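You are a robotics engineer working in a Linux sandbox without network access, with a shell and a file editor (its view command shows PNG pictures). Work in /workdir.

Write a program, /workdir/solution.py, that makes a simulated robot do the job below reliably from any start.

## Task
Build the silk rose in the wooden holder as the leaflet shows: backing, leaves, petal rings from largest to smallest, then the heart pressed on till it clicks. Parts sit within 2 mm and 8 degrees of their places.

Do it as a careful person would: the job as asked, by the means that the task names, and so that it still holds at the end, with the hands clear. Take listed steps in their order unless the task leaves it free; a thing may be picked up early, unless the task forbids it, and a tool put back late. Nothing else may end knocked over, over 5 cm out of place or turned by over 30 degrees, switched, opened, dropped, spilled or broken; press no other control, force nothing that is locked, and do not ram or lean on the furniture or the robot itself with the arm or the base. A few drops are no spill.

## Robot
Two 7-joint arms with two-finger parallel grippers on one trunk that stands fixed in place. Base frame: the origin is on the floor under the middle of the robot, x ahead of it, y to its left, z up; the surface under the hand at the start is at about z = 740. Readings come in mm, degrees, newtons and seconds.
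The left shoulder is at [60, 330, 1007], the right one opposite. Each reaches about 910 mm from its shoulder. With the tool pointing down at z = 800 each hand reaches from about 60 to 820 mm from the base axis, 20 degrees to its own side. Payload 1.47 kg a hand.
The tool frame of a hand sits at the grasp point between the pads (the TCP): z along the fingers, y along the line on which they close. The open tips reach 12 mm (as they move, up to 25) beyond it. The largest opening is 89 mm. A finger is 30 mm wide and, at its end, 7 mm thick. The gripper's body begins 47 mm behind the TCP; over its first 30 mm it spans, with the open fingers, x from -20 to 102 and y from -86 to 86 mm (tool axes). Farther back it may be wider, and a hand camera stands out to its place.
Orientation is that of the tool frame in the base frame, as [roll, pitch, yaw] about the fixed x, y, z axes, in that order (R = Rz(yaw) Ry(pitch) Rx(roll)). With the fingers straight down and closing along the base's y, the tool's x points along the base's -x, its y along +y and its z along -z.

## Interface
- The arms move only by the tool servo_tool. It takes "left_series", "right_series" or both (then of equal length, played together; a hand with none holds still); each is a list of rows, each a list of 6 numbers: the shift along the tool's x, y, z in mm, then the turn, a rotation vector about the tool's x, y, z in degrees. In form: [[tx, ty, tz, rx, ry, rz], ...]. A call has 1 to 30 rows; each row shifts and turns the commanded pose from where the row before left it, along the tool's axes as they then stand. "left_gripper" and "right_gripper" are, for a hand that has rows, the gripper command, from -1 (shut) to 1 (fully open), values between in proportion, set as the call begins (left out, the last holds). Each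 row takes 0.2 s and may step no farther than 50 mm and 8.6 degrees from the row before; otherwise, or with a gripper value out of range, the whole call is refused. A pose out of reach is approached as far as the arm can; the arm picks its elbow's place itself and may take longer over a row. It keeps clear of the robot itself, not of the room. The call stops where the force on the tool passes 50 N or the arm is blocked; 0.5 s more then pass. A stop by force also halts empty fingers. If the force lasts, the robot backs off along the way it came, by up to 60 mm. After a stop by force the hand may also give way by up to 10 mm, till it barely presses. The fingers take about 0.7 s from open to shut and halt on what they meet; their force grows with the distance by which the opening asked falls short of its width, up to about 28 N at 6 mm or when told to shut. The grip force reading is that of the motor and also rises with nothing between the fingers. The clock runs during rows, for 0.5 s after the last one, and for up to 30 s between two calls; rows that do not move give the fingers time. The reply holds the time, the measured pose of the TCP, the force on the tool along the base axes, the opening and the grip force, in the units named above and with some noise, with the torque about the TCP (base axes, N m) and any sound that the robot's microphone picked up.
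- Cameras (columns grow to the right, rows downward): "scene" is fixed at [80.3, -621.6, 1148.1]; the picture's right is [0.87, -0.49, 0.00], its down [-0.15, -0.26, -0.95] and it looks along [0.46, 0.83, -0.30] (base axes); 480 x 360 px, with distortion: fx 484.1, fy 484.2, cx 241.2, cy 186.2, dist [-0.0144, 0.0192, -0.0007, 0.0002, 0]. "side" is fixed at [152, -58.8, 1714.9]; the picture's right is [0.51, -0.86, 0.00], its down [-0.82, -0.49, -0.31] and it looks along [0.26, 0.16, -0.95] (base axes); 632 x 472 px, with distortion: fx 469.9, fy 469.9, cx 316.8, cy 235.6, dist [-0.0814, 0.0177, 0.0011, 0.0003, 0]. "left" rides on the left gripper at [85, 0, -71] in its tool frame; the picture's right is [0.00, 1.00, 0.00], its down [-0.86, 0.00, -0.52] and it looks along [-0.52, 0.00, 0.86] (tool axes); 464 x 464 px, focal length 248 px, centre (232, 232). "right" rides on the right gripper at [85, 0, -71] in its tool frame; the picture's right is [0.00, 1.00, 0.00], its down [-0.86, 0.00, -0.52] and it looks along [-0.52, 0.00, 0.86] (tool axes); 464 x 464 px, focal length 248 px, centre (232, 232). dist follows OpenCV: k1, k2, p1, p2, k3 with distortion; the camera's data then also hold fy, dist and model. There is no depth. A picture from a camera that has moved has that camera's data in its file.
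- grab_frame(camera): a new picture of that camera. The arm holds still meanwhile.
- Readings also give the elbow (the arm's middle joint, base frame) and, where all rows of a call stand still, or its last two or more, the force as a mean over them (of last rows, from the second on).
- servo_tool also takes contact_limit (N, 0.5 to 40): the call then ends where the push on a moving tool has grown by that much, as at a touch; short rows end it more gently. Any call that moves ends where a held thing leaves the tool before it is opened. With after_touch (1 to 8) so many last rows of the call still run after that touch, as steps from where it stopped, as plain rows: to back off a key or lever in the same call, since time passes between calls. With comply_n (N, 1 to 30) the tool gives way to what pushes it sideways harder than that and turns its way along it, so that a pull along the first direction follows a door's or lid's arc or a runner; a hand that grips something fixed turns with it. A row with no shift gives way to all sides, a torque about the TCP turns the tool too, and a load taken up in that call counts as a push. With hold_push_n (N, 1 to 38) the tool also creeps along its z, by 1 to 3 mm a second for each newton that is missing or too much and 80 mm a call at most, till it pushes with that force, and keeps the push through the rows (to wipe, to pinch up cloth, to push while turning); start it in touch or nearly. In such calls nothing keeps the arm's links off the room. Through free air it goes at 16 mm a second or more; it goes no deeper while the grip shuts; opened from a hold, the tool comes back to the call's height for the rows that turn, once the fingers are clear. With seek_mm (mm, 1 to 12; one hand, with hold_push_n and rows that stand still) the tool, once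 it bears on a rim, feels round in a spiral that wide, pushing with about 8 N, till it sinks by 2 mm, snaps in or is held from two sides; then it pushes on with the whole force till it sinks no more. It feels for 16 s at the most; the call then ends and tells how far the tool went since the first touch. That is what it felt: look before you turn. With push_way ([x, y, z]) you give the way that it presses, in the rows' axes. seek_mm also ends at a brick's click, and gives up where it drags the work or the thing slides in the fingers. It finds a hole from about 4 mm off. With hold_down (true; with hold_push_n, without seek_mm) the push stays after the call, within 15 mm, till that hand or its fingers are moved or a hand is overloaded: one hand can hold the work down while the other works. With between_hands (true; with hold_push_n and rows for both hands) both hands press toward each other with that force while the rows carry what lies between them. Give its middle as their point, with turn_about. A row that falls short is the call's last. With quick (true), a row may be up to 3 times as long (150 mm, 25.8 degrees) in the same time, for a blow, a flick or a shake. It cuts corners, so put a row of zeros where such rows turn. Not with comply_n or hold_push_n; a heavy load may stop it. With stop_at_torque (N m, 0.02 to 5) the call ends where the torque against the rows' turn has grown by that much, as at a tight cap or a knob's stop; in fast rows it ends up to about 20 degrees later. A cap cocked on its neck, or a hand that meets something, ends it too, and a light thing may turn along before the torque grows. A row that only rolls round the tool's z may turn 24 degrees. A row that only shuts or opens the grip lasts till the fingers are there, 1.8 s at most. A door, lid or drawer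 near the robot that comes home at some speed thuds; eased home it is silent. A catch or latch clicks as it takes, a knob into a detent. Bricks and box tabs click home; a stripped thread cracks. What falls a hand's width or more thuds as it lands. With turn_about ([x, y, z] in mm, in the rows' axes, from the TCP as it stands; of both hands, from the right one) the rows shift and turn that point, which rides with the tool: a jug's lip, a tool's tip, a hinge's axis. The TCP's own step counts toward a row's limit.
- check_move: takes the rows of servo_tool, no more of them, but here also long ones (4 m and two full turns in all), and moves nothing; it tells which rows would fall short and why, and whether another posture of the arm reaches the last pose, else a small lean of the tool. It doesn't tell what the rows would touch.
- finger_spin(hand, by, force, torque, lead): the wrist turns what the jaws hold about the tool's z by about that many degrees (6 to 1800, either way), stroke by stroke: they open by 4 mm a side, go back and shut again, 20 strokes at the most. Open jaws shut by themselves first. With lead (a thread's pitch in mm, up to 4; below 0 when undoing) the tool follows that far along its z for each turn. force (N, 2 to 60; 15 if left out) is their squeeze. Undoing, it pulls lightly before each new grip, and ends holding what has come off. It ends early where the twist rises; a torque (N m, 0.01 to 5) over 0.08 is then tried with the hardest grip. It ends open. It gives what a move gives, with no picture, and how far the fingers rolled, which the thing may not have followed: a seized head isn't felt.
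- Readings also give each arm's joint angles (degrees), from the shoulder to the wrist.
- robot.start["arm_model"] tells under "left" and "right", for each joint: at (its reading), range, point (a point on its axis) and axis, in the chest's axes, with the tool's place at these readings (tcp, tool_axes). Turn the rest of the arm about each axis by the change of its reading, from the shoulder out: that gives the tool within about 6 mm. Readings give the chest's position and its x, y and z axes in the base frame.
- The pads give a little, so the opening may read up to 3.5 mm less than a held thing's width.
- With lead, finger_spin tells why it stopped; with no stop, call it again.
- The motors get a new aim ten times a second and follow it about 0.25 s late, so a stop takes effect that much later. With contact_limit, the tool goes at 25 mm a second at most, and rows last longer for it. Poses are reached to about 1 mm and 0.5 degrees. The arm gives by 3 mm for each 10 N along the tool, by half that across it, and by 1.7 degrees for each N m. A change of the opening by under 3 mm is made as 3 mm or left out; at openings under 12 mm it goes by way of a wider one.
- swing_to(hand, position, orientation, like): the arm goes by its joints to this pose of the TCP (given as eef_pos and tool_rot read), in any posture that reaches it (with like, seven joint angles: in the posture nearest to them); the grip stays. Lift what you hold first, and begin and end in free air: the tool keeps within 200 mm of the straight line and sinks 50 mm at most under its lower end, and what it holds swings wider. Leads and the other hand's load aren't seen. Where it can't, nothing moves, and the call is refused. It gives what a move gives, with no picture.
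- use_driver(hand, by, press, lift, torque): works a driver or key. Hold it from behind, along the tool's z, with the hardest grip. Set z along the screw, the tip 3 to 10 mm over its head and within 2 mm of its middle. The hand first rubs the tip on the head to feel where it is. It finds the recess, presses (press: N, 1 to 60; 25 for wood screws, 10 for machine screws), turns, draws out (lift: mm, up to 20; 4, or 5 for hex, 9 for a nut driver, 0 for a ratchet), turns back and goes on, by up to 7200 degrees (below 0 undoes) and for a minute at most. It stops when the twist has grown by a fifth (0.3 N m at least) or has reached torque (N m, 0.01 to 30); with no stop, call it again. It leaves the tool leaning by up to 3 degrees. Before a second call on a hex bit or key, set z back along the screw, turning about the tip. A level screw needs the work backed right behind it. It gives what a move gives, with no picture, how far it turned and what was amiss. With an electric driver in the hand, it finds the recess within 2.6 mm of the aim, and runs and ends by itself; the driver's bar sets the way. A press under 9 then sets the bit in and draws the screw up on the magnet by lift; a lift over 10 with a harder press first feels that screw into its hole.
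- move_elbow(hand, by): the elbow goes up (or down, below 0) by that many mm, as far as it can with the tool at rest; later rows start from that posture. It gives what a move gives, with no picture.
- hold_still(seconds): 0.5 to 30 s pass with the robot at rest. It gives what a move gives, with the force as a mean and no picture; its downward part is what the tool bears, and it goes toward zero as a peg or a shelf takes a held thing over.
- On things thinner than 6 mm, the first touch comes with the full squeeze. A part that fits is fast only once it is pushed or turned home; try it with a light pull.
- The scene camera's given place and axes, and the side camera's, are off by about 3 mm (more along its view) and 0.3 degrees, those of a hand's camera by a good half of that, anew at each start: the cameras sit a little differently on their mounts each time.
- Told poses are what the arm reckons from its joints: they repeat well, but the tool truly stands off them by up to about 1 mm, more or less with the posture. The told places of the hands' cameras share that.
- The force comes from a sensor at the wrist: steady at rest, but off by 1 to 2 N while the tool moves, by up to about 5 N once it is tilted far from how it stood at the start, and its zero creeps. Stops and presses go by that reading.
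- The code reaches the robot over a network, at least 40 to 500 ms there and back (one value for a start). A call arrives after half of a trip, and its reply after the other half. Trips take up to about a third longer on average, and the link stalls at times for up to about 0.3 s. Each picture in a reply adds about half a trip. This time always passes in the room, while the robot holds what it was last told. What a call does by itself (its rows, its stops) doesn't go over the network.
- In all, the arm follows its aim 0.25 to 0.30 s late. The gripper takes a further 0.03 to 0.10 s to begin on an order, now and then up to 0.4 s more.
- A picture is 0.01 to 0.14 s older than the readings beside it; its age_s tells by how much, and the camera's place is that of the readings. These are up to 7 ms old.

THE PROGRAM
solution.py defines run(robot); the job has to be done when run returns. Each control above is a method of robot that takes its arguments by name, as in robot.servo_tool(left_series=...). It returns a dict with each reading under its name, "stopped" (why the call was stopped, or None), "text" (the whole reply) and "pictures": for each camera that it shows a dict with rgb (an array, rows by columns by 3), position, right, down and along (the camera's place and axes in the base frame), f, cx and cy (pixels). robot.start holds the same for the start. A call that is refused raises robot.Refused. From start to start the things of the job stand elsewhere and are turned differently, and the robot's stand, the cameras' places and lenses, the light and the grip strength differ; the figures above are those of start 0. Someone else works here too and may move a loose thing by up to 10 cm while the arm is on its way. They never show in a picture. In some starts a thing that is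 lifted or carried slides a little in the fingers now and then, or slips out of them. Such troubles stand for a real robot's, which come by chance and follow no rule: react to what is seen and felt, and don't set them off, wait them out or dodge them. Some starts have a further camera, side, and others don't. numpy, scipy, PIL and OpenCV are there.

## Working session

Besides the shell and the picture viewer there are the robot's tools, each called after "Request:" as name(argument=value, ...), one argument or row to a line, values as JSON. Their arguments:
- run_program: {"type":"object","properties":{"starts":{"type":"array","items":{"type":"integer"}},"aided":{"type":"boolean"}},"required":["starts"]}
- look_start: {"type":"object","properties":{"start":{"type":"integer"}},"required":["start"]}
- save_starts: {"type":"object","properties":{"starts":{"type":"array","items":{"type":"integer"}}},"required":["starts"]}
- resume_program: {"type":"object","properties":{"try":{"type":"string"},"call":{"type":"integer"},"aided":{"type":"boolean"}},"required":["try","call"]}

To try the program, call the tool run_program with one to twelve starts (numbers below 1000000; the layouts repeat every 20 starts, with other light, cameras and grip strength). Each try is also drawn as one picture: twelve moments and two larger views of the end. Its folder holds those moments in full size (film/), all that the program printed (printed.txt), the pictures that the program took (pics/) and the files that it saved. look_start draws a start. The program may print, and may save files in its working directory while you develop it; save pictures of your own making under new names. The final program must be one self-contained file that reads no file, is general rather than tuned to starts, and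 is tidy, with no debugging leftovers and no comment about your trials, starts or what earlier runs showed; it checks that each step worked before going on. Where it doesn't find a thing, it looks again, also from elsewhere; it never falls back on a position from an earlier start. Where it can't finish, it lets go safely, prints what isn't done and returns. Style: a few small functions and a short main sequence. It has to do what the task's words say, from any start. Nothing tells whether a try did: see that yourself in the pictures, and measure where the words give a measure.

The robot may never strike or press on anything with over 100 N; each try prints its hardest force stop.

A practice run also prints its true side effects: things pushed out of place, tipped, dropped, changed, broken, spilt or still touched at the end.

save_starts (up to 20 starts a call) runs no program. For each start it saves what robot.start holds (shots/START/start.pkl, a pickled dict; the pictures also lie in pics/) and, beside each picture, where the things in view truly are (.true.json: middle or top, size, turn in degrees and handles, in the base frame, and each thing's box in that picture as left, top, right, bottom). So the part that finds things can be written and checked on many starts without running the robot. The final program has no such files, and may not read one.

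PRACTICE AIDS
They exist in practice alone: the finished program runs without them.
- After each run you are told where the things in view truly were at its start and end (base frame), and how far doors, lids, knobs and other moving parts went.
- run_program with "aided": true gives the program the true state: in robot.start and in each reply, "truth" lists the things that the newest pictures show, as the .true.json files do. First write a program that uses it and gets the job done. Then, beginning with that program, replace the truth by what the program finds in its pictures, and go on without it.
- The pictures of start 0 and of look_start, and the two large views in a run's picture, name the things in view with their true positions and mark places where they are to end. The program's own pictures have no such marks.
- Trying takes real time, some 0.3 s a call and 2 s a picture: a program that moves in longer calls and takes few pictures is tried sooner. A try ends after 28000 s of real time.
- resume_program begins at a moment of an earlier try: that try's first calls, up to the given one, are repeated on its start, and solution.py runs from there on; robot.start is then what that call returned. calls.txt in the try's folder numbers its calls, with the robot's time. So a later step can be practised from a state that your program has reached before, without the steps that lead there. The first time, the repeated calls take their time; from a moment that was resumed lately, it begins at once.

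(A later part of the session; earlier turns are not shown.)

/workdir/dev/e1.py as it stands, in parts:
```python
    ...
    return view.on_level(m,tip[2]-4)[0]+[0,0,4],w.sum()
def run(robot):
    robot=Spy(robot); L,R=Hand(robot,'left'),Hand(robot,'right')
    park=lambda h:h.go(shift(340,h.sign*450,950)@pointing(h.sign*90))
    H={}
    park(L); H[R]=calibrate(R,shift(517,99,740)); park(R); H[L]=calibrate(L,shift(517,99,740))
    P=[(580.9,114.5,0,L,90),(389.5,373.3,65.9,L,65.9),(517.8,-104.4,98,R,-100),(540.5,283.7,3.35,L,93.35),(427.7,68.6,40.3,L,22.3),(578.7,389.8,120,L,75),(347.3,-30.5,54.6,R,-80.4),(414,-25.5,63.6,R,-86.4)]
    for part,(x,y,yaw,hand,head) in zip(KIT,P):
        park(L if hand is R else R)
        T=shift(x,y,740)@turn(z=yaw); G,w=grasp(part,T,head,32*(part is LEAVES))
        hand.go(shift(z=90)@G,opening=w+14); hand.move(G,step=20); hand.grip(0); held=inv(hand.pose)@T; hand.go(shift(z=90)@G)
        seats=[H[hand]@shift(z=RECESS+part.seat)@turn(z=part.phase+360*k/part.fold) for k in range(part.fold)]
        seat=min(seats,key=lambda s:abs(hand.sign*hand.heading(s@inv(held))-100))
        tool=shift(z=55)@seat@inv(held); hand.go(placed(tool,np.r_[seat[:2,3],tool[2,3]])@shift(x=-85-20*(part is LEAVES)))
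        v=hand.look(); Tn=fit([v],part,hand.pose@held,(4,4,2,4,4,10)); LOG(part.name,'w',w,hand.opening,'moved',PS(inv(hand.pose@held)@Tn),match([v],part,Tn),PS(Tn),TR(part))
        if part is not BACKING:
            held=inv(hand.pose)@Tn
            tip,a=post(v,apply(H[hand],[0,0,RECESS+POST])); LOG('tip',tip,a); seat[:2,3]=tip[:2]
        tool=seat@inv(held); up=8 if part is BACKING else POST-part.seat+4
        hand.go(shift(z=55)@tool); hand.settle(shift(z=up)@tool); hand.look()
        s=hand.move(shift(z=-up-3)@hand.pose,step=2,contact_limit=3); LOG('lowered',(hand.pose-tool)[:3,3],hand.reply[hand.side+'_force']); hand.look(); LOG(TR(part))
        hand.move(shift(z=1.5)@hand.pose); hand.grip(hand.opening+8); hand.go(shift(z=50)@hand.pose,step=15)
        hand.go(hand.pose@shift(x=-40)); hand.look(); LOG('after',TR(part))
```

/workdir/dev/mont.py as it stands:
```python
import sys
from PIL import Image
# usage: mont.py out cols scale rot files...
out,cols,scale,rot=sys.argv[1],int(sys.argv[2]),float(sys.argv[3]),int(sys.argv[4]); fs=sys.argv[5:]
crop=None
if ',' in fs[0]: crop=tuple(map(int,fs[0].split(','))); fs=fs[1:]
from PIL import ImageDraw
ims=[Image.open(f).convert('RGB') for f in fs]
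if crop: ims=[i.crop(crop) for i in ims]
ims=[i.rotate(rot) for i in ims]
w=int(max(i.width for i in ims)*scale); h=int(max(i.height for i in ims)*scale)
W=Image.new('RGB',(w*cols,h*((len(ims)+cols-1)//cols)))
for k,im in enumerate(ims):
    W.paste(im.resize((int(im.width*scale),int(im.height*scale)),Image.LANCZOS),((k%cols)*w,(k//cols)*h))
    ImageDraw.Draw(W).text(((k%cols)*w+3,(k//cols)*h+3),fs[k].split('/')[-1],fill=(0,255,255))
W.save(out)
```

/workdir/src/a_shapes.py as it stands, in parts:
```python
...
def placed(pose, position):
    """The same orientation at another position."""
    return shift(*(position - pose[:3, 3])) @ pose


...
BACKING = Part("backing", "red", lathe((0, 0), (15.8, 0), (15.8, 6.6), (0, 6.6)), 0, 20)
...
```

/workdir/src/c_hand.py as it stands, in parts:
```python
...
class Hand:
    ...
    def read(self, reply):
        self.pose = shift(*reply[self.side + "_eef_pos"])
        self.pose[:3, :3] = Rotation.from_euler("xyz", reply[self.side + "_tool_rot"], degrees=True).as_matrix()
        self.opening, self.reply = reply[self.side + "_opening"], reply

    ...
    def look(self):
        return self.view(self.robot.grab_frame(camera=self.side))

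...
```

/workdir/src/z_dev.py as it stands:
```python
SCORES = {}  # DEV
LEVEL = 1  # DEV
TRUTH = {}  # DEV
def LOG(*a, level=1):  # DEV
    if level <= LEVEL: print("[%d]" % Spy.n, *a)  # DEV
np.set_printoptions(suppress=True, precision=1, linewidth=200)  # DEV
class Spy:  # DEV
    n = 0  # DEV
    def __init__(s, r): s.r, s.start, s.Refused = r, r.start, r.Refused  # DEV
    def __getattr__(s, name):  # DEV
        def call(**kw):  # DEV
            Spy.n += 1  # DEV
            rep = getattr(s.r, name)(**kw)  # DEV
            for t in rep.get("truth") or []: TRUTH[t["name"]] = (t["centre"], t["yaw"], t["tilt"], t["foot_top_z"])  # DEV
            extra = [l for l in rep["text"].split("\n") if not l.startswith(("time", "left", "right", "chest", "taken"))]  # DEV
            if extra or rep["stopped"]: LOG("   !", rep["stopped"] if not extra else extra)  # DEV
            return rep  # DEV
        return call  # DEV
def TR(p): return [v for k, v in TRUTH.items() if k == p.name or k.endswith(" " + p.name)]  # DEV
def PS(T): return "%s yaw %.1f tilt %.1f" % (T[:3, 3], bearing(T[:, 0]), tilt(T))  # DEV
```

Request:
run_program(
  starts=[0],
  aided=true,
)

```text
start 0: the program crashed; ended at 108 s after 63 calls; force stops 0; side effects: rb ring1 is still touched; picture: runs/006_start0/film.png
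truly, at the start (base frame, mm): brooch backing middle [581.0, 116.0, 760.0], turned -103.0 degrees; leaf collar middle [398.0, 362.0, 747.0], turned 36.0 degrees; largest petal ring middle [517.0, -104.0, 750.0], turned -103.0 degrees; large petal ring middle [540.0, 285.0, 752.0], turned 175.0 degrees; medium petal ring middle [428.0, 69.0, 753.0], turned 155.0 degrees; smallish petal ring middle [578.0, 391.0, 754.0], turned 70.0 degrees; small petal ring middle [348.0, -31.0, 754.0], turned -145.0 degrees; smallest petal ring middle [414.0, -26.0, 753.0], turned -165.0 degrees; rose heart middle [580.0, 34.0, 750.0], turned 18.0 degrees; leaflet middle [736.0, 99.0, 873.0], turned -91.0 degrees
truly, at the end (base frame, mm): brooch backing middle [517.0, 101.0, 785.0], turned -104.0 degrees; leaf collar middle [525.0, 88.0, 780.0], turned 30.0 degrees; largest petal ring middle [518.0, 85.0, 839.0], turned -91.0 degrees; large petal ring middle [540.0, 285.0, 752.0], turned 175.0 degrees; medium petal ring middle [428.0, 69.0, 753.0], turned 155.0 degrees; smallish petal ring middle [578.0, 391.0, 754.0], turned 70.0 degrees; small petal ring middle [348.0, -31.0, 754.0], turned -145.0 degrees; smallest petal ring middle [414.0, -26.0, 753.0], turned -165.0 degrees; rose heart middle [580.0, 34.0, 750.0], turned 18.0 degrees; leaflet middle [736.0, 99.0, 873.0], turned -91.0 degrees
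[9] cal right [0.2 0.1 1.1] [517.3 100.  740. ] yaw 0.0 tilt 0.0 0.9066631248398976 [array([517.3,  99.9]), array([517.2, 100.2]), array([517.2,  99.9]), array([517.4, 100. ])]
[18] cal left [ 0.8  0.  -0.7] [517.   99.1 740. ] yaw 0.0 tilt 0.0 0.9019514721780848 [array([516.9,  99.1]), array([517.2,  99. ]), array([517.1,  99.2]), array([517.1,  99.1])]
[25] backing w 5 4.7 moved [ 1.2 -0.1 -0.3] yaw -0.0 tilt 0.1 0.7285226424713159 [516.6 183.4 818.9] yaw -0.0 tilt 0.1 [([516.0, 184.0, 839.0], -103.0, 0, [819.0, 859.0])]
[29]    ! ["stopped in row 5 (left hand): the force on the tool changed by as much as was asked; the commanded pose now lies on the row's line, as far along as the tool got"]
[29] lowered [-0.  -0.3  3.3] [0.2, 0.0, 0.1]
[30] [([518.0, 100.0, 788.0], -103.0, 0, [768.0, 808.0])]
[35] after [([517.0, 101.0, 785.0], -103.0, 0, [765.0, 805.0])]
[42] leaf collar w 30.868850634387805 28.3 moved [-1.  -0.3  0.3] yaw -1.5 tilt 0.3 0.7746630733077865 [552.7 161.6 826.1] yaw 58.3 tilt 0.3 [([560.0, 150.0, 833.0], 29.0, 0, [826.0, 841.0])]
[42] tip [516.8 100.  804.5] 233.77872
[49]    ! ["stopped in row 21 (left hand): the force on the tool changed by as much as was asked; the commanded pose now lies on the row's line, as far along as the tool got"]
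[49] lowered [ 0.  -0.4  1.1] [-0.3, 0.0, 0.8]
[50] [([525.0, 88.0, 780.0], 30.0, 0, [772.0, 788.0])]
[55] after [([525.0, 88.0, 780.0], 30.0, 0, [773.0, 788.0])]
[62] largest petal ring w 83.94422275930054 82.7 moved [ 1.1  0.6 -0.1] yaw 2.5 tilt 1.1 0.6393399569950082 [522.3  16.  828.4] yaw 113.4 tilt 0.8 [([522.0, 15.0, 838.0], -89.0, 1, [828.0, 848.0])]
[62] tip [517.2 100.7 804.5] 235.73567
[63] short [14.9 -0.5  0.9] [ 0.1 -0.5  0.5] [516.7 100.3 851.8] -89.75611987597966 [175.3, -75.7, -91.6, 81.3, -75.7, 91.4, -14.2]
Traceback (most recent call last):
  File "solution.py", line 446, in run
    hand.go(shift(z=55)@tool); hand.settle(shift(z=up)@tool); hand.look()
    ~~~~~~~^^^^^^^^^^^^^^^^^^
  File "solution.py", line 372, in go
    raise Retry(f"the {self.side} hand did not arrive: {stopped or 'out of reach'}")
<run_path>.Retry: the right hand did not arrive: out of reach
```

```bash
cd /workdir; python3 - <<'EOF'
s=open('dev/e1.py').read()
s=s.replace("def run(robot):","""def elbow(h):
    LOG('  joints',h.side,h.reply[h.side+'_joint angles'],h.reply[h.side+'_elbow'],h.reply['time']); p=h.pose
    try: h.read(h.robot.move_elbow(hand=h.side,by=150))
    except h.robot.Refused as e: LOG('refused',e)
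    LOG('      ->',h.side,h.reply[h.side+'_joint angles'],h.reply[h.side+'_elbow'],h.reply['time'],(h.pose-p)[:3,3])
def run(robot):""")
s=s.replace("        v=hand.look(); Tn","        elbow(hand); v=hand.look(); Tn").replace("opening=w+14); ","opening=w+14); elbow(hand); ")
s=s.replace("        if part is not BACKING:\n            held=inv(hand.pose)@Tn\n","        held=inv(hand.pose)@Tn\n        if part is not BACKING:\n")
s=s.replace("        tool=seat@inv(held); up","        if part is BACKING: held=placed(inv(hand.pose)@seat,held[:3,3])\n        tool=seat@inv(held); up")
open('dev/e1.py','w').write(s)
EOF
cat src/a_shapes.py src/b_vision.py src/c_hand.py src/z_dev.py dev/e1.py > solution.py
```

```text
(no output)
```

Request:
run_program(
  starts=[0],
  aided=true,
)

```text
start 0: the program crashed; ended at 78 s after 43 calls; force stops 0; side effects: none; picture: runs/007_start0/film.png
truly, at the start (base frame, mm): brooch backing middle [581.0, 116.0, 760.0], turned -103.0 degrees; leaf collar middle [398.0, 362.0, 747.0], turned 36.0 degrees; largest petal ring middle [517.0, -104.0, 750.0], turned -103.0 degrees; large petal ring middle [540.0, 285.0, 752.0], turned 175.0 degrees; medium petal ring middle [428.0, 69.0, 753.0], turned 155.0 degrees; smallish petal ring middle [578.0, 391.0, 754.0], turned 70.0 degrees; small petal ring middle [348.0, -31.0, 754.0], turned -145.0 degrees; smallest petal ring middle [414.0, -26.0, 753.0], turned -165.0 degrees; rose heart middle [580.0, 34.0, 750.0], turned 18.0 degrees; leaflet middle [736.0, 99.0, 873.0], turned -91.0 degrees
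truly, at the end (base frame, mm): brooch backing middle [517.0, 100.0, 785.0], turned -103.0 degrees; leaf collar middle [438.0, 388.0, 747.0], turned 30.0 degrees; largest petal ring middle [517.0, -104.0, 750.0], turned -103.0 degrees; large petal ring middle [540.0, 285.0, 752.0], turned 175.0 degrees; medium petal ring middle [428.0, 69.0, 753.0], turned 155.0 degrees; smallish petal ring middle [578.0, 391.0, 754.0], turned 70.0 degrees; small petal ring middle [348.0, -31.0, 754.0], turned -145.0 degrees; smallest petal ring middle [414.0, -26.0, 753.0], turned -165.0 degrees; rose heart middle [580.0, 34.0, 750.0], turned 18.0 degrees; brown stock box middle [762.0, 550.0, 769.0], turned -91.0 degrees; petal box middle [283.0, -824.0, 749.0], turned -6.0 degrees; ribbon reel middle [398.0, -829.0, 749.0], turned -90.0 degrees; leaflet middle [736.0, 99.0, 873.0], turned -91.0 degrees
025176942141522 [array([517.2,  99.9]), array([517.1, 100.3]), array([517.4,  99.9]), array([517.4, 100.1])]
[18] cal left [ 0.8  0.  -0.9] [516.9  99.1 740. ] yaw 0.0 tilt 0.0 0.8884861859141479 [array([516.8,  99.2]), array([517.1,  98.9]), array([517.2,  99.2]), array([517. ,  99.1])]
[20]   joints left [52.5, 27.6, -34.8, 101.2, 17.9, 57.0, -79.3] [190.0, 210.0, 1246.9] 41.1
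[21]       -> left [47.0, 26.0, -28.1, 101.5, 14.0, 56.2, -76.6] [193.9, 223.1, 1250.1] 42.5 [-0.1  0.4 -0.1]
[25]   joints left [45.1, 10.9, -28.2, 123.1, 7.1, 47.6, -77.4] [149.0, 275.9, 1286.0] 49.3
[26]       -> left [45.1, 10.8, -28.2, 123.0, 7.0, 47.7, -77.9] [148.2, 275.8, 1286.1] 50.4 [ 0.4 -0.2  1.1]
[27] backing w 5 4.7 moved [ 0.6  0.4 -0.2] yaw 0.2 tilt 0.2 0.7502782543791914 [518.5 183.6 820.8] yaw 0.1 tilt 0.2 [([518.0, 184.0, 840.0], -103.0, 0, [821.0, 860.0])]
[31]    ! ["stopped in row 6 (left hand): the force on the tool changed by as much as was asked; the commanded pose now lies on the row's line, as far along as the tool got"]
[31] lowered [ 0.1 -0.1  0. ] [-0.1, 0.1, 0.2]
[32] [([517.0, 100.0, 785.0], -103.0, 0, [765.0, 805.0])]
[37] after [([517.0, 100.0, 785.0], -103.0, 0, [765.0, 805.0])]
[39]   joints left [30.9, -17.7, -43.6, 150.2, -17.5, 44.0, -112.7] [32.9, 388.1, 1297.9] 67.0
[40]       -> left [11.3, -14.2, -23.5, 150.6, -8.5, 42.6, -119.5] [39.9, 355.0, 1302.8] 68.5 [ 0.  -0.7 -0.2]
[43]    ! ['stopped in row 2 (left hand): the held thing left the tool; the commanded pose is now the measured one']
[43] short [ -0.2  -0.6 -37.4] [-0.1  0.   0.3] [402.6 402.5 856.1] 65.90000000000003 [12.3, -7.9, -25.0, 152.7, -5.8, 34.4, -121.5]
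Traceback (most recent call last):
  File "solution.py", line 442, in run
    hand.go(shift(z=90)@G,opening=w+14); elbow(hand); hand.move(G,step=20); hand.grip(0); held=inv(hand.pose)@T; hand.go(shift(z=90)@G)
                                                                                                                 ~~~~~~~^^^^^^^^^^^^^^^
  File "solution.py", line 372, in go
    raise Retry(f"the {self.side} hand did not arrive: {stopped or 'out of reach'}")
<run_path>.Retry: the left hand did not arrive: stopped in row 2 (left hand): the held thing left the tool; the commanded pose is now the measured one
```

View /workdir/runs/007_start0/film.png

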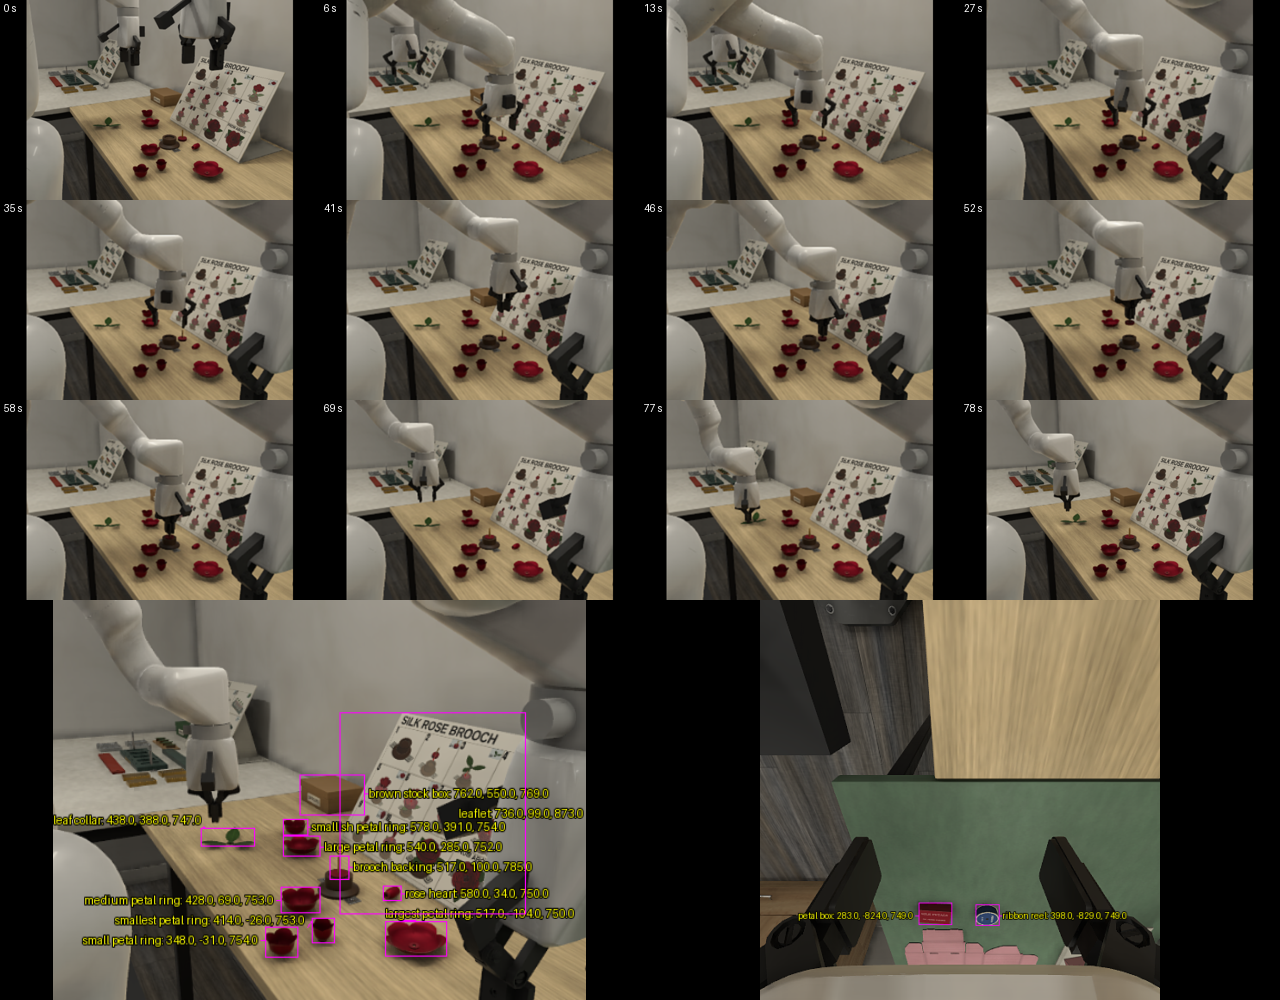

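```bash
cd /workdir; ls runs/007_start0/film; tail -6 runs/007_start0/calls.txt; python3 -c "
from PIL import Image;import glob;print(Image.open(sorted(glob.glob('runs/007_start0/film/*'))[0]).size)"; python3 dev/mont.py v/a.jpg 4 3.5 0 100,150,210,250 $(ls runs/007_start0/film/* | tail -4)
```

```text
00_0s.png
01_6s.png
02_13s.png
03_27s.png
04_35s.png
05_41s.png
06_46s.png
07_52s.png
08_58s.png
09_69s.png
10_77s.png
11_78s.png
38 64.4 s servo_tool
39 67.0 s servo_tool
40 68.5 s move_elbow
41 70.3 s servo_tool
42 76.9 s servo_tool
43 78.0 s servo_tool
(640, 400)
```

View /workdir/v/a.jpg

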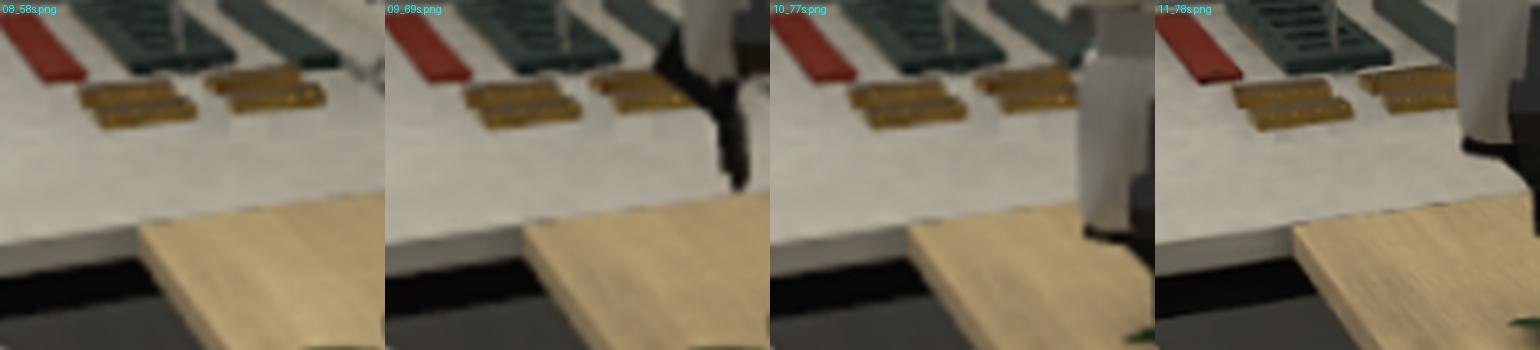

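```bash
cd /workdir; python3 dev/mont.py v/a.jpg 4 3.5 0 175,190,285,270 $(ls runs/007_start0/film/* | tail -4); sed -n '36,42p' runs/006_start0/calls.txt
```

```text
36 61.6 s servo_tool
37 64.5 s servo_tool
38 66.4 s servo_tool
39 68.2 s servo_tool
40 69.7 s servo_tool
41 72.3 s servo_tool
42 72.6 s grab_frame
```

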